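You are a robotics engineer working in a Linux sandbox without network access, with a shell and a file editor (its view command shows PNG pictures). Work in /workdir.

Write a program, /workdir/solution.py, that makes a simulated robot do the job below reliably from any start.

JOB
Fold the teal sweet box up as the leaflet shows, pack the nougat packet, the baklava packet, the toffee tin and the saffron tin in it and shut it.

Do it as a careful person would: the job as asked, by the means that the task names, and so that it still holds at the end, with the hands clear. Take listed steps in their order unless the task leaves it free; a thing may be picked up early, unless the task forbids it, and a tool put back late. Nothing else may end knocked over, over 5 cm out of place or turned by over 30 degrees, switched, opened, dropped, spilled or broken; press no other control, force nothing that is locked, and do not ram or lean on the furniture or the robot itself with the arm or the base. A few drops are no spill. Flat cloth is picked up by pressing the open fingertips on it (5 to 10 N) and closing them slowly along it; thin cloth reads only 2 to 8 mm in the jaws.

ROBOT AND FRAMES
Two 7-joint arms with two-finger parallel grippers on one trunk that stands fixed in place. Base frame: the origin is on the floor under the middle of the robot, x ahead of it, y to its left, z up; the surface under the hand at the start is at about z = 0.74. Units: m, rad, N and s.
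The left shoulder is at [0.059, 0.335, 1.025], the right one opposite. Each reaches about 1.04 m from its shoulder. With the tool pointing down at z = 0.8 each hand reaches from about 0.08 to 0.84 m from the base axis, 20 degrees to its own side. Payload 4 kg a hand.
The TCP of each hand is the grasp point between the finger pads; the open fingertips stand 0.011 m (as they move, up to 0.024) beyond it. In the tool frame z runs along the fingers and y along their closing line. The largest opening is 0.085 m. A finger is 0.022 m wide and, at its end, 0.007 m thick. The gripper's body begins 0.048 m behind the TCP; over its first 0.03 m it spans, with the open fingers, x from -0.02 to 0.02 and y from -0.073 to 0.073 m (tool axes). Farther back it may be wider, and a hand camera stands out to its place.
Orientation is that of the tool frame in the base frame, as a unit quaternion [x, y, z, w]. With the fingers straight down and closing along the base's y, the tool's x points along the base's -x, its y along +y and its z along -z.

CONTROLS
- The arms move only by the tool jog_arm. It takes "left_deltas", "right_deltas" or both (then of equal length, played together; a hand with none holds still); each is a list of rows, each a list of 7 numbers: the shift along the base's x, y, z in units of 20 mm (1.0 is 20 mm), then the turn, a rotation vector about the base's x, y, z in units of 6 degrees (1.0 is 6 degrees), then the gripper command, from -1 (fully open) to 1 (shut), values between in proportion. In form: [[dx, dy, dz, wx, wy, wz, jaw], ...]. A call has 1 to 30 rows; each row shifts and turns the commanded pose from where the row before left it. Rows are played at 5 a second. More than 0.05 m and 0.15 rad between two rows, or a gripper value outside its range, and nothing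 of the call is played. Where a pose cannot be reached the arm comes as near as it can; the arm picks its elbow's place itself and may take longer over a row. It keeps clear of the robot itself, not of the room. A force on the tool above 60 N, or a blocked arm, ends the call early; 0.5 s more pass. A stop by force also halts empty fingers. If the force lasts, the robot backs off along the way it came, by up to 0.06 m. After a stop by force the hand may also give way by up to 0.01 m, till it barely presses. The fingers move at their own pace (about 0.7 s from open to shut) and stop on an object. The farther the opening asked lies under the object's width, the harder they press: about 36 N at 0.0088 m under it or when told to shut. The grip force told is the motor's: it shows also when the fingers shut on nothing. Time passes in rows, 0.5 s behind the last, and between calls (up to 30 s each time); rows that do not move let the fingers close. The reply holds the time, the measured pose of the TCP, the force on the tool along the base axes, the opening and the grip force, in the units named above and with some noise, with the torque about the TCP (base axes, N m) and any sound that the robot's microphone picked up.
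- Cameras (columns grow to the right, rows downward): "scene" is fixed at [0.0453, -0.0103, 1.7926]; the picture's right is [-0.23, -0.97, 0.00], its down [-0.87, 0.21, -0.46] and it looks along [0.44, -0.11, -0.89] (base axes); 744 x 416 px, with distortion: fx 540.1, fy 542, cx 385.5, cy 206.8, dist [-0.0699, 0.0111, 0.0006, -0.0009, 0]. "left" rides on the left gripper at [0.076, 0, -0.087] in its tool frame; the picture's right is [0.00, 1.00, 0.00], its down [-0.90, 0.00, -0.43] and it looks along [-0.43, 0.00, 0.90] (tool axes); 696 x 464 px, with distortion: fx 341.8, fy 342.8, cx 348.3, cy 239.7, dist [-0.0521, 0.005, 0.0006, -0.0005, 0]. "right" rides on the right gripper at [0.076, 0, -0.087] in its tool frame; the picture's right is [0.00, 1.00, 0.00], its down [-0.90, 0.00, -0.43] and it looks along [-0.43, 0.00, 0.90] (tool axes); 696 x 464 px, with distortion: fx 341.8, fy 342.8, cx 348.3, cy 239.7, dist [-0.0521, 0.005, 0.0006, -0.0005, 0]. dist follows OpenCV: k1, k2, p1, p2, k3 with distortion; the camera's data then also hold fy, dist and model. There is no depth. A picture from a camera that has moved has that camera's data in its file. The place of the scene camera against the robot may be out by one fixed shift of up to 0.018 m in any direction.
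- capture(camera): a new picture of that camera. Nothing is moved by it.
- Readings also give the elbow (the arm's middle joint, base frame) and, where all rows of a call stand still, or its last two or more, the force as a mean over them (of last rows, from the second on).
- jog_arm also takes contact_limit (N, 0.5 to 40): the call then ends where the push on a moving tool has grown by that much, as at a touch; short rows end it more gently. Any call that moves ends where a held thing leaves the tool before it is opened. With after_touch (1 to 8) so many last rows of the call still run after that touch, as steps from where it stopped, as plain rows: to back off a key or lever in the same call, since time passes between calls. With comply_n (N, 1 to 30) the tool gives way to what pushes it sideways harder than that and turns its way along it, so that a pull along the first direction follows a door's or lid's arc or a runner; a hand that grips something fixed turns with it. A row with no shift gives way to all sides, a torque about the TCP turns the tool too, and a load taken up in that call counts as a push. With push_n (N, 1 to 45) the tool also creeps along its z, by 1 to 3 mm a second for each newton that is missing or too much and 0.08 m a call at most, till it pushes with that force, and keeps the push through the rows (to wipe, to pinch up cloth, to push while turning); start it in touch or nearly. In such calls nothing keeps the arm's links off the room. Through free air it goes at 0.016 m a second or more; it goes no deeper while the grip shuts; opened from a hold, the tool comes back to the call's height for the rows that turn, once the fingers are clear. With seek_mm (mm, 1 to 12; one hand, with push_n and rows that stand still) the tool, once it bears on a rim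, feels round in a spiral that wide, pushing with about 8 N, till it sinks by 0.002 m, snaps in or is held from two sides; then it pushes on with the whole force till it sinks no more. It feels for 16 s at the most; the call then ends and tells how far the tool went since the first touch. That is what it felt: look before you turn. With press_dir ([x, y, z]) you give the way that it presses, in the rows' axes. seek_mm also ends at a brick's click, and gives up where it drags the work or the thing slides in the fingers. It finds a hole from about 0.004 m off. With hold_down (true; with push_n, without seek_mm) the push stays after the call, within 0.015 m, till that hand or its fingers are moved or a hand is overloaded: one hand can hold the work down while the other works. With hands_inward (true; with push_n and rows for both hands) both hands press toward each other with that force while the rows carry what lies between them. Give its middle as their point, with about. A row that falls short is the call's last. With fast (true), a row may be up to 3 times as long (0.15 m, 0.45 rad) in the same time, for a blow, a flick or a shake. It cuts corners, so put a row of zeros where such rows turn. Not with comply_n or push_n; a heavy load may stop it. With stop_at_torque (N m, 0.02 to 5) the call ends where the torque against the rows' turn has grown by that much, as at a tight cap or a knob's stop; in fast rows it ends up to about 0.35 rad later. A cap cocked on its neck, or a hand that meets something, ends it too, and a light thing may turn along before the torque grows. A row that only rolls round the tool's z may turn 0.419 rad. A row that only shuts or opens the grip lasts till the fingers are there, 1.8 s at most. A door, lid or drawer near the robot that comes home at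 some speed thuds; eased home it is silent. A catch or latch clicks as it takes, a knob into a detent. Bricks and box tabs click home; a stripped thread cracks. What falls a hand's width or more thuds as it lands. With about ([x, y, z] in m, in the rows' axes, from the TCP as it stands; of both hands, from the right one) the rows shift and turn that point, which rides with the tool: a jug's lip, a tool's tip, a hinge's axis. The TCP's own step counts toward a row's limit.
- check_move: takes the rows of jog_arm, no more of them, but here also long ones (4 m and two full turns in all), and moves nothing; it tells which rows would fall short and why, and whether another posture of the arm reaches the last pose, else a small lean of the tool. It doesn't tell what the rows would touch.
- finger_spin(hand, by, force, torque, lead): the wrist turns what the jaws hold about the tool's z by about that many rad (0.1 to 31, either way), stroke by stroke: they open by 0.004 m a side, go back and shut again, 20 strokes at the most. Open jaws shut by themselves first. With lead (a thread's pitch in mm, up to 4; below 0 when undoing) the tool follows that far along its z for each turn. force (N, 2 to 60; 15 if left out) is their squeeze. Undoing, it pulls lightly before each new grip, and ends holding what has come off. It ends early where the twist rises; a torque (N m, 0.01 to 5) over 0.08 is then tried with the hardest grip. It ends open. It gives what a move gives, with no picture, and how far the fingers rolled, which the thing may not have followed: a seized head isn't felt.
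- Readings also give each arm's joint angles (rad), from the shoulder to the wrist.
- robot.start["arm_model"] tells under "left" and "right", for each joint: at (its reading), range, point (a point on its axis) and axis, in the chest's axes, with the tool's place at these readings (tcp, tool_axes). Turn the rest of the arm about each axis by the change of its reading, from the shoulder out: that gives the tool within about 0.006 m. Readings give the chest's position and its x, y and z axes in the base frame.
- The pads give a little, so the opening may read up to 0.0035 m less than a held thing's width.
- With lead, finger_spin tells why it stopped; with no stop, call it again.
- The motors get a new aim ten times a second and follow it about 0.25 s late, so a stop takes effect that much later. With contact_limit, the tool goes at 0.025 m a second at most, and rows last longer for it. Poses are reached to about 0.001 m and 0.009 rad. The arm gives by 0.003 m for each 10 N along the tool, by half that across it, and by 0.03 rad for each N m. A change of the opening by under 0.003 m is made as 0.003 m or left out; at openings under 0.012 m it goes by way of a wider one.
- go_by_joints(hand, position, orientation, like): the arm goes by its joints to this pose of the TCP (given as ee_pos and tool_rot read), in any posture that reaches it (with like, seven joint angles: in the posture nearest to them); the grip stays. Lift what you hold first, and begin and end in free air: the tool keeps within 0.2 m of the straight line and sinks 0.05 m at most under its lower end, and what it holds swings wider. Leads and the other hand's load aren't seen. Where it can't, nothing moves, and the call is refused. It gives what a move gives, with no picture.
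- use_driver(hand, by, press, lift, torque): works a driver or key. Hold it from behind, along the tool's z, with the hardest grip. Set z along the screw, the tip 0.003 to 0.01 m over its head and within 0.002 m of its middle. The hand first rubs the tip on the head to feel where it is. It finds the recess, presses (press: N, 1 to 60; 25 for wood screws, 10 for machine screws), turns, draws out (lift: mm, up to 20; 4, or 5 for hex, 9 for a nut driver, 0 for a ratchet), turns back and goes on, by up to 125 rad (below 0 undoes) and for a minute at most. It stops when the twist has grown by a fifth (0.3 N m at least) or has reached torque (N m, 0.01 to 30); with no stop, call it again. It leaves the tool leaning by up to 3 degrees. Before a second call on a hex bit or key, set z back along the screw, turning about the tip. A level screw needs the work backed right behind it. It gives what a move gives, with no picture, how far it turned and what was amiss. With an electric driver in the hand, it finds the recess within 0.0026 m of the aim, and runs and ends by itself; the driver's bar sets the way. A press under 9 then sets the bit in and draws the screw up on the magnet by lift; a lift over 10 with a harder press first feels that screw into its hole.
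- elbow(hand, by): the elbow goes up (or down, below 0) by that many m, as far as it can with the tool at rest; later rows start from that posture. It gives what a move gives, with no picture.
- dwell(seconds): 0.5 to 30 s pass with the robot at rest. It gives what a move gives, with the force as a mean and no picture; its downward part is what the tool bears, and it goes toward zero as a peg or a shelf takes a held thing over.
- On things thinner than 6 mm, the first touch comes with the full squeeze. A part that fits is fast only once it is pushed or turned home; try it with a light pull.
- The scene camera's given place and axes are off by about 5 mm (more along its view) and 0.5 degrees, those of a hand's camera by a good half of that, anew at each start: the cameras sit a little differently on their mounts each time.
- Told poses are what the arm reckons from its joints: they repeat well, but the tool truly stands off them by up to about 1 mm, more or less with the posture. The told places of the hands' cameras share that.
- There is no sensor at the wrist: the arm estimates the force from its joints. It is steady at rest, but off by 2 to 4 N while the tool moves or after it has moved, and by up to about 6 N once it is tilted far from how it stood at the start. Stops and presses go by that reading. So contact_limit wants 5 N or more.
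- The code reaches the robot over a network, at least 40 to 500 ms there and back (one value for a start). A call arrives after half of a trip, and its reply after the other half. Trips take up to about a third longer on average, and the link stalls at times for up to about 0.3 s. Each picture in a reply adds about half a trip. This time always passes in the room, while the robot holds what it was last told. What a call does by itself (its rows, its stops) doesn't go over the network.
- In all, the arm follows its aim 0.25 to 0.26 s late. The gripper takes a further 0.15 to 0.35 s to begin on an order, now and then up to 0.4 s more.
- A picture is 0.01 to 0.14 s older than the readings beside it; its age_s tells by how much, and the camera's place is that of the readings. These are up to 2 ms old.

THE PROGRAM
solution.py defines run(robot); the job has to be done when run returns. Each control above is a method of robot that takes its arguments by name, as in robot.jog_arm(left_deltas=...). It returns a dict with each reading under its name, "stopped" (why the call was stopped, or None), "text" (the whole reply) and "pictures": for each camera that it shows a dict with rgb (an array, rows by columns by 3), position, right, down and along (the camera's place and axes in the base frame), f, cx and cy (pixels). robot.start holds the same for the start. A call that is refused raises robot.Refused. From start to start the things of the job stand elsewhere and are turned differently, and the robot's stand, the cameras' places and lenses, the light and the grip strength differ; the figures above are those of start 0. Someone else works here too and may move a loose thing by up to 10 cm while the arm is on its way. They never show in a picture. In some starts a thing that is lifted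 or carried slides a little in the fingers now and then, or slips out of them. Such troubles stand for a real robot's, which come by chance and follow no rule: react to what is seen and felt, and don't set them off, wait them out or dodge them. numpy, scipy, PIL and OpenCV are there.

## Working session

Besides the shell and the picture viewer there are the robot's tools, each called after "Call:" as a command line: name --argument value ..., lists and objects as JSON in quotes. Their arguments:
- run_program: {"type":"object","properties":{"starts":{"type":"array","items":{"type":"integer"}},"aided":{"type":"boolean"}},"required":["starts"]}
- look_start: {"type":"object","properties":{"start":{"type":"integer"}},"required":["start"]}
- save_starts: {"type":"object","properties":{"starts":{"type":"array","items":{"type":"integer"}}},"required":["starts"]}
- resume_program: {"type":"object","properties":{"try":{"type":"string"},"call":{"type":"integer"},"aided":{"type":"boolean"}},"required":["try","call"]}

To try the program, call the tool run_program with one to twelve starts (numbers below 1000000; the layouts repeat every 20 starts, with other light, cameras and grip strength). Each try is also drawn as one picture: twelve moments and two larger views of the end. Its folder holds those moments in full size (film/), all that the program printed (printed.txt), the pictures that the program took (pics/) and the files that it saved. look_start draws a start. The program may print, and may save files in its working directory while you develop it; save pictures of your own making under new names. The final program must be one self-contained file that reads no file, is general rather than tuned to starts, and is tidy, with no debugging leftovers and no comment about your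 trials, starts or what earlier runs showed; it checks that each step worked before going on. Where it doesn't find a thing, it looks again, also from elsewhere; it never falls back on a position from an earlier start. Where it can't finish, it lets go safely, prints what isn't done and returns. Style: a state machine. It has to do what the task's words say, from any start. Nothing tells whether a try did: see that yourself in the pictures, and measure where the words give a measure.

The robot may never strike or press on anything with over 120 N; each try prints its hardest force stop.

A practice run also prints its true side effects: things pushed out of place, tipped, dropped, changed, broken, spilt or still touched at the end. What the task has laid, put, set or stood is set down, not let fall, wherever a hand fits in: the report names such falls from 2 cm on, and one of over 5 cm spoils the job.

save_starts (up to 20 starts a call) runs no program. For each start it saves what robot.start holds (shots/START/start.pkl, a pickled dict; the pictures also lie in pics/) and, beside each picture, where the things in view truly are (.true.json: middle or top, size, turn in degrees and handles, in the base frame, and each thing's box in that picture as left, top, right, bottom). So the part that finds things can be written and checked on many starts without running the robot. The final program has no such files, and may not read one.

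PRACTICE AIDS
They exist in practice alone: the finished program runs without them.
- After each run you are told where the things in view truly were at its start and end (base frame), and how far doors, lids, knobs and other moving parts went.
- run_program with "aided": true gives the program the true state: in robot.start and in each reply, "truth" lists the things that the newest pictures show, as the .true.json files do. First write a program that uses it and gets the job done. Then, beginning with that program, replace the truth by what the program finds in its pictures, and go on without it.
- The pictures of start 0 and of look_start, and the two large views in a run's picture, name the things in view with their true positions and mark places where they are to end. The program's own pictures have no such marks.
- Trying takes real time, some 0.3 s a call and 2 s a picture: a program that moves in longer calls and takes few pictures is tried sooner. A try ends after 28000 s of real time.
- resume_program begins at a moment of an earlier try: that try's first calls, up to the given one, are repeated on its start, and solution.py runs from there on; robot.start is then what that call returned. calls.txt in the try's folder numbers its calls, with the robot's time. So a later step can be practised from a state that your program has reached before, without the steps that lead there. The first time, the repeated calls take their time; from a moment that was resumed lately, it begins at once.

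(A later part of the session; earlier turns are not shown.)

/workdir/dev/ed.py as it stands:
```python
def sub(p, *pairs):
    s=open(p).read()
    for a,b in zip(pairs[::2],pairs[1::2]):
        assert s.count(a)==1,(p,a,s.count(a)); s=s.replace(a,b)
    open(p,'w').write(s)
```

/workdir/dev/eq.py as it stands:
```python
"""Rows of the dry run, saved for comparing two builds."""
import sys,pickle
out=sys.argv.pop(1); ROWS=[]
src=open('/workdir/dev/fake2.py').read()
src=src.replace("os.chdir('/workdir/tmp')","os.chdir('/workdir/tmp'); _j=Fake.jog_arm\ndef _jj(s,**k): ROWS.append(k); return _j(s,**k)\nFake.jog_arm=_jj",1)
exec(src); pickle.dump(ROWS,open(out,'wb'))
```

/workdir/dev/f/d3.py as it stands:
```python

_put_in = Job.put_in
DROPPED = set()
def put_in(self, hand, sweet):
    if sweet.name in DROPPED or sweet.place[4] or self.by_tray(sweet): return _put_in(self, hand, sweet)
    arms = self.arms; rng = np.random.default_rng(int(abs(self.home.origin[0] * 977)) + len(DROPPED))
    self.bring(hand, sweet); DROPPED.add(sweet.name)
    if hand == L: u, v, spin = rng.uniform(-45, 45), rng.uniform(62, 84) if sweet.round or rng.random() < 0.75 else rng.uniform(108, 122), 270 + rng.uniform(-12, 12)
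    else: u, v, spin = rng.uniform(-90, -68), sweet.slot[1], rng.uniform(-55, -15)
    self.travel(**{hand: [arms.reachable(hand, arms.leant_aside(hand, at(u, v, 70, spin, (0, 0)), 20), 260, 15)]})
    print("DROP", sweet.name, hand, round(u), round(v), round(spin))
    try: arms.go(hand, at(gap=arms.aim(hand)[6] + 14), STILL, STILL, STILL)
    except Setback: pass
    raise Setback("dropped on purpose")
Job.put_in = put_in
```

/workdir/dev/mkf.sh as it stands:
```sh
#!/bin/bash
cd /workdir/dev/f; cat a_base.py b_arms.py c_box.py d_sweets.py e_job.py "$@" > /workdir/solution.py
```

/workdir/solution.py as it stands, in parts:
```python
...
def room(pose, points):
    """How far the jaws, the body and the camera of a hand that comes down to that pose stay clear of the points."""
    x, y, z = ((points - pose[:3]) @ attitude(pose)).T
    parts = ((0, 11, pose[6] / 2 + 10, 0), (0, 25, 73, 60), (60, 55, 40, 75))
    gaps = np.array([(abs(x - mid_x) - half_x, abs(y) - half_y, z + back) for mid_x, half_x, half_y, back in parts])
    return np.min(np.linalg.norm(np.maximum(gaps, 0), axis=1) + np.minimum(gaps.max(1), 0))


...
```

```bash
cd /workdir/dev; python3 - <<'EOF'
from ed import sub
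sub('f/d3.py','DROPPED = set()','DROPPED = {"nougat packet"}\nNEXT["pack"] = lambda j, n: n if n == "pack" else None')
EOF
mkdir -p old/f061; cp f/[a-e]_*.py old/f061/; cp ../solution.py old/f061/solution.py; ./mkf.sh h.py d3.py
```

```text
(no output)
```

```bash
cd /workdir; ls; ls dev; ls dev/old | tail -8; wc -l solution.py dev/f/*; cat dev/mkf.sh; cat dev/d3.py
```

```text
__pycache__
dev
pics
runs
shots
solution.py
start0
tmp
ck.py
clear.py
dl.py
ds.py
dt.sh
e17.py
e18.py
e19.py
ed.py
edge.py
eq.py
f
fake.py
fake2.py
js.py
kin.py
lib.py
logs.sh
mk.sh
mkf.sh
mont.py
mv.py
old
packed.py
q.py
q1.py
q10.py
q2.py
q3.py
q4.py
q5.py
q6.py
q7.py
q8.py
q9.py
rp.py
sm.py
st.py
tl.py
tl1.py
tl2.py
tl3.py
tl4.py
tl5.py
tl6.py
tl7.py
ts.py
tv0.py
tv1.py
tv2.py
tv3.py
tv4.py
vis.py
f057
f061
lib.py
lib2.py
st.py
st2.py
st3.py
t1.py
  1743 solution.py
    70 dev/f/a_base.py
   229 dev/f/b_arms.py
   350 dev/f/c_box.py
    19 dev/f/d2.py
    16 dev/f/d3.py
   165 dev/f/d_sweets.py
    19 dev/f/drop.py
   808 dev/f/e_job.py
   105 dev/f/h.py
     8 dev/f/r.py
     8 dev/f/r_pack60.py
     6 dev/f/sab.py
    12 dev/f/x1.py
    45 dev/f/x2.py
  3603 total
#!/bin/bash
cd /workdir/dev/f; cat a_base.py b_arms.py c_box.py d_sweets.py e_job.py "$@" > /workdir/solution.py
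```

```bash
cd /workdir/dev; cat f/d3.py; tail -20 /workdir/solution.py | head -5; cat f/a_base.py f/b_arms.py f/c_box.py f/d_sweets.py f/e_job.py | cmp - old/f061/solution.py && echo same; cat dl.py
```

```text
_put_in = Job.put_in
DROPPED = {"nougat packet"}
NEXT["pack"] = lambda j, n: n if n == "pack" else None
def put_in(self, hand, sweet):
    if sweet.name in DROPPED or sweet.place[4] or self.by_tray(sweet): return _put_in(self, hand, sweet)
    arms = self.arms; rng = np.random.default_rng(int(abs(self.home.origin[0] * 977)) + len(DROPPED))
    self.bring(hand, sweet); DROPPED.add(sweet.name)
    if hand == L: u, v, spin = rng.uniform(-45, 45), rng.uniform(62, 84) if sweet.round or rng.random() < 0.75 else rng.uniform(108, 122), 270 + rng.uniform(-12, 12)
    else: u, v, spin = rng.uniform(-90, -68), sweet.slot[1], rng.uniform(-55, -15)
    self.travel(**{hand: [arms.reachable(hand, arms.leant_aside(hand, at(u, v, 70, spin, (0, 0)), 20), 260, 15)]})
    print("DROP", sweet.name, hand, round(u), round(v), round(spin))
    try: arms.go(hand, at(gap=arms.aim(hand)[6] + 14), STILL, STILL, STILL)
    except Setback: pass
    raise Setback("dropped on purpose")
Job.put_in = put_in
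    JOB = Job(Spy(robot)); begin(JOB)
    try: JOB.run()
    except Exception:
        import traceback; print(traceback.format_exc())

same
"""Compact story of the packing in harness runs."""
import sys,glob,re
for d in sorted(sum((glob.glob(f'/workdir/runs/{a}*') for a in sys.argv[1:]),[])):
    out=[]; last=None
    for l in open(d+'/log.txt'):
        l=l.strip()
        if l.startswith('DROP'): w=l.split(); out.append(f'\n  DROP {w[1][:3]} {w[3][0]} {",".join(w[4:])}'); last=None
        elif l.startswith('FIND') and 'true' in l:
            m=re.search(r'FIND (\d+) (\w+) .*true (\S+) y(\S+) t(\S+)',l); st=(m[2],m[3],m[5])
            p=[float(x) for x in m[3].split(',')]
            if max(abs(p[0]),abs(p[1]))<170 and (last is None or last[0]!=m[2] or max(abs(a-b) for a,b in zip(p,last[1]))>4): out.append(f'[{m[1]} {m[2]} {m[3]} t{m[5]}]'); last=(m[2],p)
        elif l.startswith('LEAN'): w=l.split(); out.append(f'L{w[1][0]}{w[2][1:]}'+(f'({w[4]})' if w[1]=='True' else ''))
        elif l.startswith('Setback') and 'purpose' not in l:
            t=l.split(': ',1)[1]; t='slip' if 'held thing' in t else re.sub(r'^the (\w{3})\w+ (packet|tin) ',r'\1 ',t); out.append('!'+t.replace("isn't seen lying flat","notflat").replace("doesn't go into its place","noplace")[:34])
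        elif l.startswith(('Not done','The box','While','Traceback')): out.append('\n  '+l[:70])
    print(d.split('/')[-1],' '.join(out))
```

Call:
run_program --starts '[1060,1061,1062,1063,1066,1067]' --aided true

```text
start 1060: the program ran to its end; ended at 524 s after 329 calls; force stops 0; side effects: saffron tin was let fall 5 cm into its place; picture: runs/061_start1060/film.png
truly, at the start (base frame, m): teal sweet box middle [0.493, -0.027, 0.745], turned 178.0 degrees; nougat packet middle [0.588, 0.276, 0.754], turned -2.0 degrees; teal sweet box inside top [0.493, -0.029, 0.747], turned 178.0 degrees; baklava packet middle [0.361, -0.489, 0.753], turned -121.0 degrees; toffee tin middle [0.412, 0.365, 0.749], turned 15.0 degrees; saffron tin middle [0.612, -0.437, 0.753], turned -107.0 degrees; teal sweet box wall top middle [0.497, 0.116, 0.745], turned to -0.0 degrees (shut 90.0, open 0.0); teal sweet box front wall middle [0.496, 0.089, 0.745], turned to -0.0 degrees (shut 90.0, open 0.0); teal sweet box inner wall middle [0.498, 0.143, 0.745], turned to 0.0 degrees (shut 90.0, open 0.0); teal sweet box left front ear middle [0.617, 0.086, 0.745], turned to -0.0 degrees (shut 90.0, open 0.0); teal sweet box right front ear middle [0.376, 0.094, 0.745], turned to -0.0 degrees (shut 90.0, open 0.0); teal sweet box left side middle [0.613, -0.031, 0.745], turned to 0.0 degrees (shut 90.0, open 0.0); teal sweet box lid middle [0.486, -0.253, 0.745], turned to 0.0 degrees (shut 90.0, open 0.0); grey work mat middle [0.491, -0.087, 0.742], turned -92.0 degrees; teal sweet box lid flap middle [0.482, -0.359, 0.745], turned to 0.0 degrees (shut 90.0, open 0.0); teal sweet box right side middle [0.372, -0.023, 0.745], turned to 0.0 degrees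 (shut 90.0, open 0.0)
truly, at the end (base frame, m): teal sweet box middle [0.492, -0.03, 0.745], turned 179.0 degrees; nougat packet middle [0.526, -0.068, 0.757], turned 89.0 degrees; teal sweet box inside top [0.492, -0.031, 0.747], turned 179.0 degrees; baklava packet middle [0.457, -0.059, 0.757], turned -92.0 degrees; toffee tin middle [0.53, 0.013, 0.756], turned 130.0 degrees; saffron tin middle [0.456, 0.011, 0.756], turned 101.0 degrees; teal sweet box wall top middle [0.494, 0.059, 0.793], turned to 93.4 degrees (shut 90.0, open 0.0); teal sweet box right front ear middle [0.427, 0.061, 0.77], turned to 89.6 degrees (shut 90.0, open 0.0); teal sweet box inner wall middle [0.494, 0.055, 0.77], turned to 85.7 degrees (shut 90.0, open 0.0); teal sweet box front wall middle [0.494, 0.062, 0.77], turned to 89.4 degrees (shut 90.0, open 0.0); teal sweet box right side middle [0.395, -0.027, 0.77], turned to 89.5 degrees (shut 90.0, open 0.0); teal sweet box right back ear middle [0.42, -0.116, 0.77], turned to 89.7 degrees (shut 90.0, open 0.0); grey work mat middle [0.491, -0.087, 0.742], turned -92.0 degrees; teal sweet box left side middle [0.588, -0.032, 0.77], turned to 89.5 degrees (shut 90.0, open 0.0); teal sweet box back wall middle [0.489, -0.142, 0.758], turned to 30.5 degrees (shut 90.0, open 0.0); teal sweet box left back ear middle [0.559, -0.12, 0.77], turned to 89.4 degrees (shut 90.0, open 0.0)
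truly, parts that move: teal sweet box wall top turns from 90 (shut) to 0 (open) degrees: -0 at the start, -0 to 118.6 on the way, 93.4 at the end; teal sweet box front wall turns from 90 (shut) to 0 (open) degrees: -0 at the start, -0 to 90.6 on the way, 89.4 at the end; teal sweet box inner wall turns from 90 (shut) to 0 (open) degrees: 0 at the start, -2.4 to 110.1 on the way, 85.7 at the end; teal sweet box left front ear turns from 90 (shut) to 0 (open) degrees: -0 at the start, -0 to 166.8 on the way, 89.6 at the end; teal sweet box right front ear turns from 90 (shut) to 0 (open) degrees: -0 at the start, -0 to 172 on the way, 89.6 at the end; teal sweet box left side turns from 90 (shut) to 0 (open) degrees: 0 at the start, 0 to 90.2 on the way, 89.5 at the end; teal sweet box lid turns from 90 (shut) to 0 (open) degrees: 0 at the start, -1.6 to 10.1 on the way, -0.4 at the end; teal sweet box lid flap turns from 90 (shut) to 0 (open) degrees: 0 at the start, 0 to 45.6 on the way, 45.6 at the end

start 1061: the program ran to its end; ended at 704 s after 396 calls; force stops 0; side effects: none; picture: runs/061_start1061/film.png
truly, at the start (base frame, m): teal sweet box middle [0.609, -0.049, 0.745], turned 179.0 degrees; nougat packet middle [0.66, 0.301, 0.752], turned 169.0 degrees; teal sweet box inside top [0.609, -0.05, 0.747], turned 179.0 degrees; baklava packet middle [0.556, -0.463, 0.754], turned 33.0 degrees; toffee tin middle [0.442, 0.175, 0.754], turned -81.0 degrees; saffron tin middle [0.735, -0.407, 0.753], turned 77.0 degrees; teal sweet box right lid wing middle [0.496, -0.277, 0.745], turned to 0.0 degrees (shut 90.0, open 0.0); teal sweet box right front ear middle [0.49, 0.07, 0.745], turned to -0.0 degrees (shut 90.0, open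 0.0); teal sweet box right back ear middle [0.487, -0.162, 0.745], turned to 0.0 degrees (shut 90.0, open 0.0); teal sweet box lid middle [0.606, -0.275, 0.745], turned to 0.0 degrees (shut 90.0, open 0.0); teal sweet box right side middle [0.489, -0.047, 0.745], turned to 0.0 degrees (shut 90.0, open 0.0); teal sweet box lid flap middle [0.605, -0.381, 0.745], turned to 0.0 degrees (shut 90.0, open 0.0); teal sweet box wall top middle [0.611, 0.095, 0.745], turned to 0.0 degrees (shut 90.0, open 0.0); teal sweet box front wall middle [0.611, 0.067, 0.745], turned to -0.0 degrees (shut 90.0, open 0.0); teal sweet box inner wall middle [0.612, 0.121, 0.745], turned to 0.0 degrees (shut 90.0, open 0.0); teal sweet box back wall middle [0.608, -0.164, 0.745], turned to -0.0 degrees (shut 90.0, open 0.0)
truly, at the end (base frame, m): teal sweet box middle [0.61, -0.051, 0.745], turned 179.0 degrees; nougat packet middle [0.645, -0.085, 0.757], turned -90.0 degrees; teal sweet box inside top [0.61, -0.053, 0.747], turned 179.0 degrees; baklava packet middle [0.579, -0.088, 0.757], turned -97.0 degrees; toffee tin middle [0.648, -0.008, 0.756], turned -133.0 degrees; saffron tin middle [0.574, -0.012, 0.756], turned -20.0 degrees; teal sweet box wall top middle [0.611, 0.037, 0.794], turned to 90.2 degrees (shut 90.0, open 0.0); teal sweet box inner wall middle [0.611, 0.033, 0.77], turned to 88.9 degrees (shut 90.0, open 0.0); teal sweet box front wall middle [0.611, 0.041, 0.77], turned to 89.4 degrees (shut 90.0, open 0.0); teal sweet box right side middle [0.514, -0.05, 0.77], turned to 89.2 degrees (shut 90.0, open 0.0); teal sweet box right back ear middle [0.54, -0.139, 0.77], turned to 90.1 degrees (shut 90.0, open 0.0); grey work mat middle [0.608, -0.108, 0.742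], turned -91.0 degrees; teal sweet box left side middle [0.707, -0.052, 0.77], turned to 89.2 degrees (shut 90.0, open 0.0); teal sweet box back wall middle [0.609, -0.164, 0.758], turned to 30.4 degrees (shut 90.0, open 0.0); teal sweet box left back ear middle [0.679, -0.14, 0.77], turned to 90.0 degrees (shut 90.0, open 0.0); teal sweet box right lid wing middle [0.515, -0.252, 0.831], turned to 86.1 degrees (shut 90.0, open 0.0)
truly, parts that move: teal sweet box right lid wing turns from 90 (shut) to 0 (open) degrees: 0 at the start, 0 to 89.8 on the way, 86.1 at the end; teal sweet box right front ear turns from 90 (shut) to 0 (open) degrees: -0 at the start, -0 to 168.9 on the way, 89.6 at the end; teal sweet box right back ear turns from 90 (shut) to 0 (open) degrees: 0 at the start, 0 to 172 on the way, 90.1 at the end; teal sweet box lid turns from 90 (shut) to 0 (open) degrees: 0 at the start, -1 to 10.2 on the way, -0.5 at the end; teal sweet box right side turns from 90 (shut) to 0 (open) degrees: 0 at the start, 0 to 90.4 on the way, 89.2 at the end; teal sweet box lid flap turns from 90 (shut) to 0 (open) degrees: 0 at the start, 0 to 44.1 on the way, 44.1 at the end; teal sweet box wall top turns from 90 (shut) to 0 (open) degrees: 0 at the start, 0 to 91.4 on the way, 90.2 at the end; teal sweet box front wall turns from 90 (shut) to 0 (open) degrees: -0 at the start, -0 to 91 on the way, 89.4 at the end

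start 1062: the program ran to its end; ended at 475 s after 339 calls; force stops 0; side effects: gift toffee was dropped, not set down; gift saffron was dropped, not set down; toffee tin was let fall 6 cm into its place; saffron tin was let fall 6 cm into its place; picture: runs/061_start1062/film.png
truly, at the start (base frame, m): teal sweet box middle [0.506, 0.047, 0.745], turned -179.0 degrees; nougat packet middle [0.618, 0.393, 0.752], turned 2.0 degrees; teal sweet box inside top [0.506, 0.045, 0.747], turned -179.0 degrees; baklava packet middle [0.38, -0.351, 0.754], turned 83.0 degrees; toffee tin middle [0.375, 0.328, 0.753], turned -130.0 degrees; saffron tin middle [0.642, -0.373, 0.753], turned 72.0 degrees; teal sweet box lid middle [0.511, -0.18, 0.745], turned to 0.0 degrees (shut 90.0, open 0.0); teal sweet box back wall middle [0.508, -0.069, 0.745], turned to -0.0 degrees (shut 90.0, open 0.0); teal sweet box left lid wing middle [0.621, -0.18, 0.745], turned to 0.0 degrees (shut 90.0, open 0.0); teal sweet box left back ear middle [0.629, -0.066, 0.745], turned to 0.0 degrees (shut 90.0, open 0.0); teal sweet box right lid wing middle [0.4, -0.185, 0.745], turned to 0.0 degrees (shut 90.0, open 0.0); grey work mat middle [0.507, -0.013, 0.742], turned -89.0 degrees; teal sweet box lid flap middle [0.513, -0.286, 0.745], turned to 0.0 degrees (shut 90.0, open 0.0); teal sweet box right back ear middle [0.388, -0.071, 0.745], turned to 0.0 degrees (shut 90.0, open 0.0); teal sweet box right front ear middle [0.383, 0.162, 0.745], turned to -0.0 degrees (shut 90.0, open 0.0); teal sweet box front wall middle [0.504, 0.162, 0.745], turned to -0.0 degrees (shut 90.0, open 0.0)
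truly, at the end (base frame, m): teal sweet box middle [0.508, 0.045, 0.745], turned -180.0 degrees; nougat packet middle [0.544, 0.009, 0.757], turned 90.0 degrees; teal sweet box inside top [0.508, 0.043, 0.747], turned -180.0 degrees; baklava packet middle [0.473, 0.016, 0.757], turned -90.0 degrees; toffee tin middle [0.545, 0.089, 0.756], turned 90.0 degrees; saffron tin middle [0.471, 0.084, 0.756], turned -53.0 degrees; teal sweet box wall top middle [0.508, 0.134, 0.794], turned to 90.2 degrees (shut 90.0, open 0.0); teal sweet box right front ear middle [0.441, 0.133, 0.77], turned to 89.6 degrees (shut 90.0, open 0.0); teal sweet box inner wall middle [0.508, 0.13, 0.77], turned to 88.9 degrees (shut 90.0, open 0.0); teal sweet box front wall middle [0.508, 0.137, 0.77], turned to 89.4 degrees (shut 90.0, open 0.0); teal sweet box right side middle [0.411, 0.045, 0.77], turned to 89.2 degrees (shut 90.0, open 0.0); teal sweet box right back ear middle [0.439, -0.044, 0.77], turned to 89.0 degrees (shut 90.0, open 0.0); grey work mat middle [0.507, -0.013, 0.742], turned -89.0 degrees; teal sweet box left side middle [0.605, 0.045, 0.77], turned to 89.2 degrees (shut 90.0, open 0.0); teal sweet box back wall middle [0.509, -0.067, 0.758], turned to 30.0 degrees (shut 90.0, open 0.0); teal sweet box left back ear middle [0.578, -0.044, 0.77], turned to 88.7 degrees (shut 90.0, open 0.0)
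truly, parts that move: teal sweet box lid turns from 90 (shut) to 0 (open) degrees: 0 at the start, -7.3 to 10 on the way, -0.4 at the end; teal sweet box back wall turns from 90 (shut) to 0 (open) degrees: -0 at the start, -0.6 to 88.1 on the way, 30 at the end; teal sweet box left lid wing turns from 90 (shut) to 0 (open) degrees: 0 at the start, 0 to 86.3 on the way, 85.7 at the end; teal sweet box left back ear turns from 90 (shut) to 0 (open) degrees: 0 at the start, 0 to 172 on the way, 88.7 at the end; teal sweet box right lid wing turns from 90 (shut) to 0 (open) degrees: 0 at the start, 0 to 90.1 on the way, 86.7 at the end; teal sweet box lid flap turns from 90 (shut) to 0 (open) degrees: 0 at the start, 0 to 45.8 on the way, 45.8 at the end; teal sweet box right back ear turns from 90 (shut) to 0 (open) degrees: 0 at the start, 0 to 172 on the way, 89 at the end; teal sweet box right front ear turns from 90 (shut) to 0 (open) degrees: -0 at the start, -0 to 172 on the way, 89.6 at the end

start 1063: the program ran to its end; ended at 866 s after 565 calls; force stops 0; side effects: gift baklava was dropped, not set down; baklava packet was let fall 6 cm into its place; picture: runs/061_start1063/film.png
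truly, at the start (base frame, m): teal sweet box middle [0.461, 0.033, 0.745], turned 180.0 degrees; nougat packet middle [0.528, 0.402, 0.752], turned 55.0 degrees; teal sweet box inside top [0.461, 0.031, 0.747], turned 180.0 degrees; baklava packet middle [0.358, -0.402, 0.754], turned -55.0 degrees; toffee tin middle [0.428, 0.268, 0.753], turned 12.0 degrees; saffron tin middle [0.56, -0.407, 0.753], turned 102.0 degrees; teal sweet box lid middle [0.461, -0.193, 0.745], turned to 0.0 degrees (shut 90.0, open 0.0); teal sweet box lid flap middle [0.46, -0.299, 0.745], turned to 0.0 degrees (shut 90.0, open 0.0); teal sweet box left lid wing middle [0.571, -0.197, 0.745], turned to 0.0 degrees (shut 90.0, open 0.0); teal sweet box front wall middle [0.461, 0.149, 0.745], turned to -0.0 degrees (shut 90.0, open 0.0); teal sweet box wall top middle [0.461, 0.176, 0.745], turned to -0.0 degrees (shut 90.0, open 0.0); teal sweet box right lid wing middle [0.35, -0.196, 0.745], turned to 0.0 degrees (shut 90.0, open 0.0); teal sweet box inner wall middle [0.461, 0.203, 0.745], turned to 0.0 degrees (shut 90.0, open 0.0); teal sweet box back wall middle [0.461, -0.083, 0.745], turned to -0.0 degrees (shut 90.0, open 0.0); teal sweet box right front ear middle [0.341, 0.151, 0.745], turned to -0.0 degrees (shut 90.0, open 0.0); teal sweet box left back ear middle [0.581, -0.082, 0.745], turned to 0.0 degrees (shut 90.0, open 0.0)
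truly, at the end (base frame, m): teal sweet box middle [0.464, 0.032, 0.745], turned 180.0 degrees; nougat packet middle [0.499, -0.004, 0.757], turned 90.0 degrees; teal sweet box inside top [0.464, 0.03, 0.747], turned 180.0 degrees; baklava packet middle [0.401, 0.015, 0.757], turned 106.0 degrees; toffee tin middle [0.502, 0.073, 0.756], turned -57.0 degrees; saffron tin middle [0.428, 0.07, 0.767], turned 116.0 degrees; teal sweet box right side middle [0.367, 0.033, 0.77], turned to 89.1 degrees (shut 90.0, open 0.0); teal sweet box right back ear middle [0.393, -0.056, 0.77], turned to 89.0 degrees (shut 90.0, open 0.0); teal sweet box wall top middle [0.464, 0.12, 0.794], turned to 89.3 degrees (shut 90.0, open 0.0); teal sweet box right front ear middle [0.397, 0.121, 0.77], turned to 89.6 degrees (shut 90.0, open 0.0); grey work mat middle [0.461, -0.027, 0.742], turned -90.0 degrees; teal sweet box inner wall middle [0.464, 0.116, 0.77], turned to 89.8 degrees (shut 90.0, open 0.0); teal sweet box front wall middle [0.464, 0.124, 0.77], turned to 89.4 degrees (shut 90.0, open 0.0); teal sweet box back wall middle [0.463, -0.081, 0.757], turned to 29.6 degrees (shut 90.0, open 0.0); teal sweet box left back ear middle [0.533, -0.058, 0.77], turned to 88.9 degrees (shut 90.0, open 0.0); teal sweet box right lid wing middle [0.369, -0.17, 0.829], turned to 87.0 degrees (shut 90.0, open 0.0)
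truly, parts that move: teal sweet box lid turns from 90 (shut) to 0 (open) degrees: 0 at the start, -1.1 to 10.6 on the way, -0.5 at the end; teal sweet box lid flap turns from 90 (shut) to 0 (open) degrees: 0 at the start, 0 to 45.2 on the way, 45.1 at the end; teal sweet box left lid wing turns from 90 (shut) to 0 (open) degrees: 0 at the start, 0 to 85.8 on the way, 85.8 at the end; teal sweet box front wall turns from 90 (shut) to 0 (open) degrees: -0 at the start, -0 to 92 on the way, 89.4 at the end; teal sweet box wall top turns from 90 (shut) to 0 (open) degrees: -0 at the start, -0 to 90.9 on the way, 89.3 at the end; teal sweet box right lid wing turns from 90 (shut) to 0 (open) degrees: 0 at the start, 0 to 90.1 on the way, 87 at the end; teal sweet box inner wall turns from 90 (shut) to 0 (open) degrees: 0 at the start, 0 to 124.4 on the way, 89.8 at the end; teal sweet box back wall turns from 90 (shut) to 0 (open) degrees: -0 at the start, -0 to 88 on the way, 29.6 at the end

start 1066: the program ran to its end; ended at 863 s after 580 calls; force stops 0; side effects: gift saffron was dropped, not set down; baklava packet was let fall 4 cm into its place; saffron tin was let fall 7 cm into its place; picture: runs/061_start1066/film.png
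truly, at the start (base frame, m): teal sweet box middle [0.462, 0.139, 0.745], turned 179.0 degrees; nougat packet middle [0.449, 0.523, 0.75], turned 88.0 degrees; teal sweet box inside top [0.462, 0.137, 0.747], turned 179.0 degrees; baklava packet middle [0.594, -0.228, 0.754], turned -132.0 degrees; toffee tin middle [0.306, 0.348, 0.753], turned -168.0 degrees; saffron tin middle [0.296, -0.258, 0.753], turned -161.0 degrees; teal sweet box wall top middle [0.465, 0.282, 0.745], turned to -0.0 degrees (shut 90.0, open 0.0); teal sweet box inner wall middle [0.465, 0.309, 0.745], turned to 0.0 degrees (shut 90.0, open 0.0); teal sweet box front wall middle [0.464, 0.255, 0.745], turned to -0.0 degrees (shut 90.0, open 0.0); teal sweet box lid middle [0.458, -0.087, 0.745], turned to 0.0 degrees (shut 90.0, open 0.0); teal sweet box right front ear middle [0.344, 0.259, 0.745], turned to -0.0 degrees (shut 90.0, open 0.0); teal sweet box lid flap middle [0.456, -0.193, 0.745], turned to 0.0 degrees (shut 90.0, open 0.0); teal sweet box right lid wing middle [0.347, -0.088, 0.745], turned to 0.0 degrees (shut 90.0, open 0.0); teal sweet box left front ear middle [0.585, 0.254, 0.745], turned to -0.0 degrees (shut 90.0, open 0.0); teal sweet box back wall middle [0.46, 0.023, 0.745], turned to -0.0 degrees (shut 90.0, open 0.0); teal sweet box left lid wing middle [0.569, -0.093, 0.745], turned to 0.0 degrees (shut 90.0, open 0.0)
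truly, at the end (base frame, m): teal sweet box middle [0.46, 0.139, 0.745], turned 178.0 degrees; nougat packet middle [0.494, 0.101, 0.757], turned 88.0 degrees; teal sweet box inside top [0.46, 0.137, 0.747], turned 178.0 degrees; baklava packet middle [0.397, 0.093, 0.778], turned 178.0 degrees; toffee tin middle [0.499, 0.18, 0.756], turned 50.0 degrees; saffron tin middle [0.424, 0.178, 0.756], turned 73.0 degrees; teal sweet box lid flap middle [0.451, -0.15, 0.874], turned to 44.6 degrees (shut 90.0, open 0.0); teal sweet box wall top middle [0.463, 0.227, 0.793], turned to 92.3 degrees (shut 90.0, open 0.0); teal sweet box front wall middle [0.463, 0.231, 0.77], turned to 89.4 degrees (shut 90.0, open 0.0); teal sweet box inner wall middle [0.463, 0.224, 0.77], turned to 86.8 degrees (shut 90.0, open 0.0); teal sweet box right lid wing middle [0.361, -0.06, 0.83], turned to 87.2 degrees (shut 90.0, open 0.0); teal sweet box lid middle [0.454, -0.069, 0.813], turned to -0.6 degrees (shut 90.0, open 0.0); teal sweet box left side middle [0.557, 0.136, 0.77], turned to 89.4 degrees (shut 90.0, open 0.0); teal sweet box right side middle [0.363, 0.142, 0.77], turned to 89.4 degrees (shut 90.0, open 0.0)
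truly, parts that move: teal sweet box wall top turns from 90 (shut) to 0 (open) degrees: -0 at the start, -0 to 115.1 on the way, 92.3 at the end; teal sweet box inner wall turns from 90 (shut) to 0 (open) degrees: 0 at the start, -0.7 to 106.8 on the way, 86.8 at the end; teal sweet box front wall turns from 90 (shut) to 0 (open) degrees: -0 at the start, -0 to 90.5 on the way, 89.4 at the end; teal sweet box lid turns from 90 (shut) to 0 (open) degrees: 0 at the start, -3 to 10.1 on the way, -0.6 at the end; teal sweet box right front ear turns from 90 (shut) to 0 (open) degrees: -0 at the start, -0 to 172 on the way, 89.6 at the end; teal sweet box lid flap turns from 90 (shut) to 0 (open) degrees: 0 at the start, 0 to 44.6 on the way, 44.6 at the end; teal sweet box right lid wing turns from 90 (shut) to 0 (open) degrees: 0 at the start, 0 to 90.2 on the way, 87.2 at the end; teal sweet box left front ear turns from 90 (shut) to 0 (open) degrees: -0 at the start, -0 to 165.2 on the way, 89.6 at the end

start 1067: the program ran to its end; ended at 543 s after 363 calls; force stops 0; side effects: gift toffee was dropped, not set down; gift baklava was dropped, not set down; baklava packet was let fall 5 cm into its place; toffee tin was let fall 5 cm into its place; picture: runs/061_start1067/film.png
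truly, at the start (base frame, m): teal sweet box middle [0.656, 0.044, 0.745], turned 179.0 degrees; nougat packet middle [0.564, 0.391, 0.753], turned -37.0 degrees; teal sweet box inside top [0.656, 0.042, 0.747], turned 179.0 degrees; baklava packet middle [0.486, -0.383, 0.754], turned 114.0 degrees; toffee tin middle [0.724, 0.28, 0.753], turned -132.0 degrees; saffron tin middle [0.571, -0.39, 0.753], turned -74.0 degrees; teal sweet box right lid wing middle [0.543, -0.184, 0.745], turned to 0.0 degrees (shut 90.0, open 0.0); teal sweet box right back ear middle [0.535, -0.07, 0.745], turned to 0.0 degrees (shut 90.0, open 0.0); teal sweet box lid middle [0.654, -0.182, 0.745], turned to 0.0 degrees (shut 90.0, open 0.0); teal sweet box lid flap middle [0.653, -0.288, 0.745], turned to 0.0 degrees (shut 90.0, open 0.0); teal sweet box back wall middle [0.655, -0.072, 0.745], turned to -0.0 degrees (shut 90.0, open 0.0); grey work mat middle [0.656, -0.016, 0.742], turned -91.0 degrees; teal sweet box right front ear middle [0.537, 0.163, 0.745], turned to -0.0 degrees (shut 90.0, open 0.0); teal sweet box right side middle [0.536, 0.045, 0.745], turned to 0.0 degrees (shut 90.0, open 0.0); teal sweet box left lid wing middle [0.765, -0.187, 0.745], turned to 0.0 degrees (shut 90.0, open 0.0); teal sweet box inner wall middle [0.658, 0.214, 0.745], turned to 0.0 degrees (shut 90.0, open 0.0)
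truly, at the end (base frame, m): teal sweet box middle [0.657, 0.044, 0.745], turned 179.0 degrees; nougat packet middle [0.691, 0.011, 0.757], turned 89.0 degrees; teal sweet box inside top [0.657, 0.043, 0.747], turned 179.0 degrees; baklava packet middle [0.617, 0.027, 0.77], turned -67.0 degrees; toffee tin middle [0.704, 0.067, 0.769], turned 102.0 degrees; saffron tin middle [0.571, -0.39, 0.753], turned -74.0 degrees; teal sweet box wall top middle [0.658, 0.133, 0.793], turned to 90.6 degrees (shut 90.0, open 0.0); teal sweet box inner wall middle [0.658, 0.129, 0.77], turned to 88.5 degrees (shut 90.0, open 0.0); teal sweet box front wall middle [0.658, 0.136, 0.77], turned to 89.4 degrees (shut 90.0, open 0.0); teal sweet box left side middle [0.754, 0.043, 0.77], turned to 89.2 degrees (shut 90.0, open 0.0); teal sweet box right front ear middle [0.591, 0.134, 0.77], turned to 89.6 degrees (shut 90.0, open 0.0); teal sweet box right side middle [0.56, 0.046, 0.77], turned to 89.2 degrees (shut 90.0, open 0.0); teal sweet box lid flap middle [0.652, -0.247, 0.871], turned to 43.5 degrees (shut 90.0, open 0.0); teal sweet box left back ear middle [0.725, -0.045, 0.77], turned to 88.7 degrees (shut 90.0, open 0.0); grey work mat middle [0.656, -0.016, 0.742], turned -91.0 degrees; teal sweet box right back ear middle [0.586, -0.043, 0.77], turned to 89.1 degrees (shut 90.0, open 0.0)
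truly, parts that move: teal sweet box right lid wing turns from 90 (shut) to 0 (open) degrees: 0 at the start, 0 to 89.9 on the way, 86.2 at the end; teal sweet box right back ear turns from 90 (shut) to 0 (open) degrees: 0 at the start, 0 to 172 on the way, 89.1 at the end; teal sweet box lid turns from 90 (shut) to 0 (open) degrees: 0 at the start, -6.9 to 9.9 on the way, -0.6 at the end; teal sweet box lid flap turns from 90 (shut) to 0 (open) degrees: 0 at the start, 0 to 43.5 on the way, 43.5 at the end; teal sweet box back wall turns from 90 (shut) to 0 (open) degrees: -0 at the start, -0.2 to 30.1 on the way, 29.2 at the end; teal sweet box right front ear turns from 90 (shut) to 0 (open) degrees: -0 at the start, -0 to 171.5 on the way, 89.6 at the end; teal sweet box right side turns from 90 (shut) to 0 (open) degrees: 0 at the start, 0 to 90.3 on the way, 89.2 at the end; teal sweet box left lid wing turns from 90 (shut) to 0 (open) degrees: 0 at the start, 0 to 85.5 on the way, 84.9 at the end
```

```bash
cd /workdir/dev; ./mkf.sh; python3 dl.py 061
```

```text
061_start1060 [204 nou 35,-36,13 t0] 
  DROP bak r -71,-36,-30 [230 bak -66,-37,39 t39] LT0.44(146,18) [250 bak -34,-32,13 t0] 
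  DROP tof l 11,78,271 [273 tof 9,30,12 t180] [288 tof 37,43,12 t180] 
  DROP saf r -72,39,-26 [314 saf -26,42,12 t180] [329 saf -37,39,12 t180] 
  The box is folded, packed and shut.
061_start1061 [207 nou 35,-34,12 t0] 
  DROP bak r -68,-36,-29 [233 bak -62,-37,36 t36] !something is in the way to the bak LT0.42(146,20) !bak doesn't lie flat [287 bak -34,-35,12 t0] 
  DROP tof l -38,71,271 [310 tof -43,29,11 t180] [325 tof 37,43,11 t180] 
  DROP saf r -82,39,-16 [351 saf -72,27,28 t90] LT0.32(98,22) !saf doesn't lie flat [381 saf -53,29,11 t180] [396 saf -37,38,11 t180] 
  The box is folded, packed and shut.
061_start1062 [214 nou 36,-34,13 t0] 
  DROP bak r -86,-36,-27 [240 bak -73,-51,40 t60] LT0.51(163,68) [260 bak -34,-30,13 t0] 
  DROP tof l 16,71,276 [283 tof 11,31,12 t180] [298 tof 37,44,12 t180] 
  DROP saf r -81,39,-47 [324 saf -31,39,12 t180] [339 saf -37,38,12 t180] 
  The box is folded, packed and shut.
061_start1063 [214 nou 36,-34,13 t0] 
  DROP bak r -78,-36,-53 [240 bak -62,-14,13 t0] !something is in the way to the bak !something is in the way to the bak !something is in the way to the bak 
  DROP tof l 13,75,281 [301 tof 14,33,22 t155] LT0.55(-86,20) [321 tof 38,41,12 t180] [325 bak -62,-14,13 t0] !something is in the way to the bak !something is in the way to the bak !something is in the way to the bak !something is in the way to the bak 
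  DROP saf r -75,39,-27 [403 saf -41,45,29 t90] LT0.38(-64,20) !saf doesn't lie flat [433 saf -33,27,24 t31] LT0.53(-124,22) [453 saf -36,38,23 t30] [457 bak -62,-16,13 t0] !something is in the way to the bak !something is in the way to the bak !something is in the way to the bak !something is in the way to the bak !something is in the way to the bak !something is in the way to the bak !something is in the way to the bak !something is in the way to the bak 
  Not done: packing the baklava packet, closing the lid and tucking its 
061_start1066 [205 nou 35,-35,13 t0] !slip 
  DROP bak r -71,-36,-17 [249 bak -64,-42,36 t44] !the fingers didn't get the baklava !the fingers didn't get the baklava 
  DROP tof l -19,69,269 [304 tof -20,19,12 t180] [319 tof 38,43,12 t180] [323 bak -62,-46,35 t40] !the fingers didn't get the baklava !the fingers didn't get the baklava !the fingers didn't get the baklava !the fingers didn't get the baklava 
  DROP saf r -69,39,-34 [421 saf -69,40,12 t0] [436 saf -37,38,12 t0] [440 bak -62,-48,34 t39] !the fingers didn't get the baklava !the fingers didn't get the baklava !the fingers didn't get the baklava !the fingers didn't get the baklava !the fingers didn't get the baklava !the fingers didn't get the baklava !the fingers didn't get the baklava !the fingers didn't get the baklava 
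  Not done: packing the baklava packet, closing the lid and tucking its 
061_start1067 [204 nou 36,-32,13 t0] 
  DROP bak r -69,-36,-53 [230 bak -46,-17,26 t90] LT0.32(-253,18) !bak doesn't lie flat [249 bak -39,-16,26 t90] !the fingers didn't get the baklava !bak isn't where it was seen 
  DROP tof l 43,65,278 [304 tof 44,49,29 t90] LT0.46(38,66) !the fingers didn't get the toffee  LT0.45(40,66) !tof doesn't lie flat [347 tof 47,25,25 t145] LT0.59(-84,30) !the fingers didn't get the toffee  
  Not done: packing the baklava packet, packing the toffee tin, packing 
```

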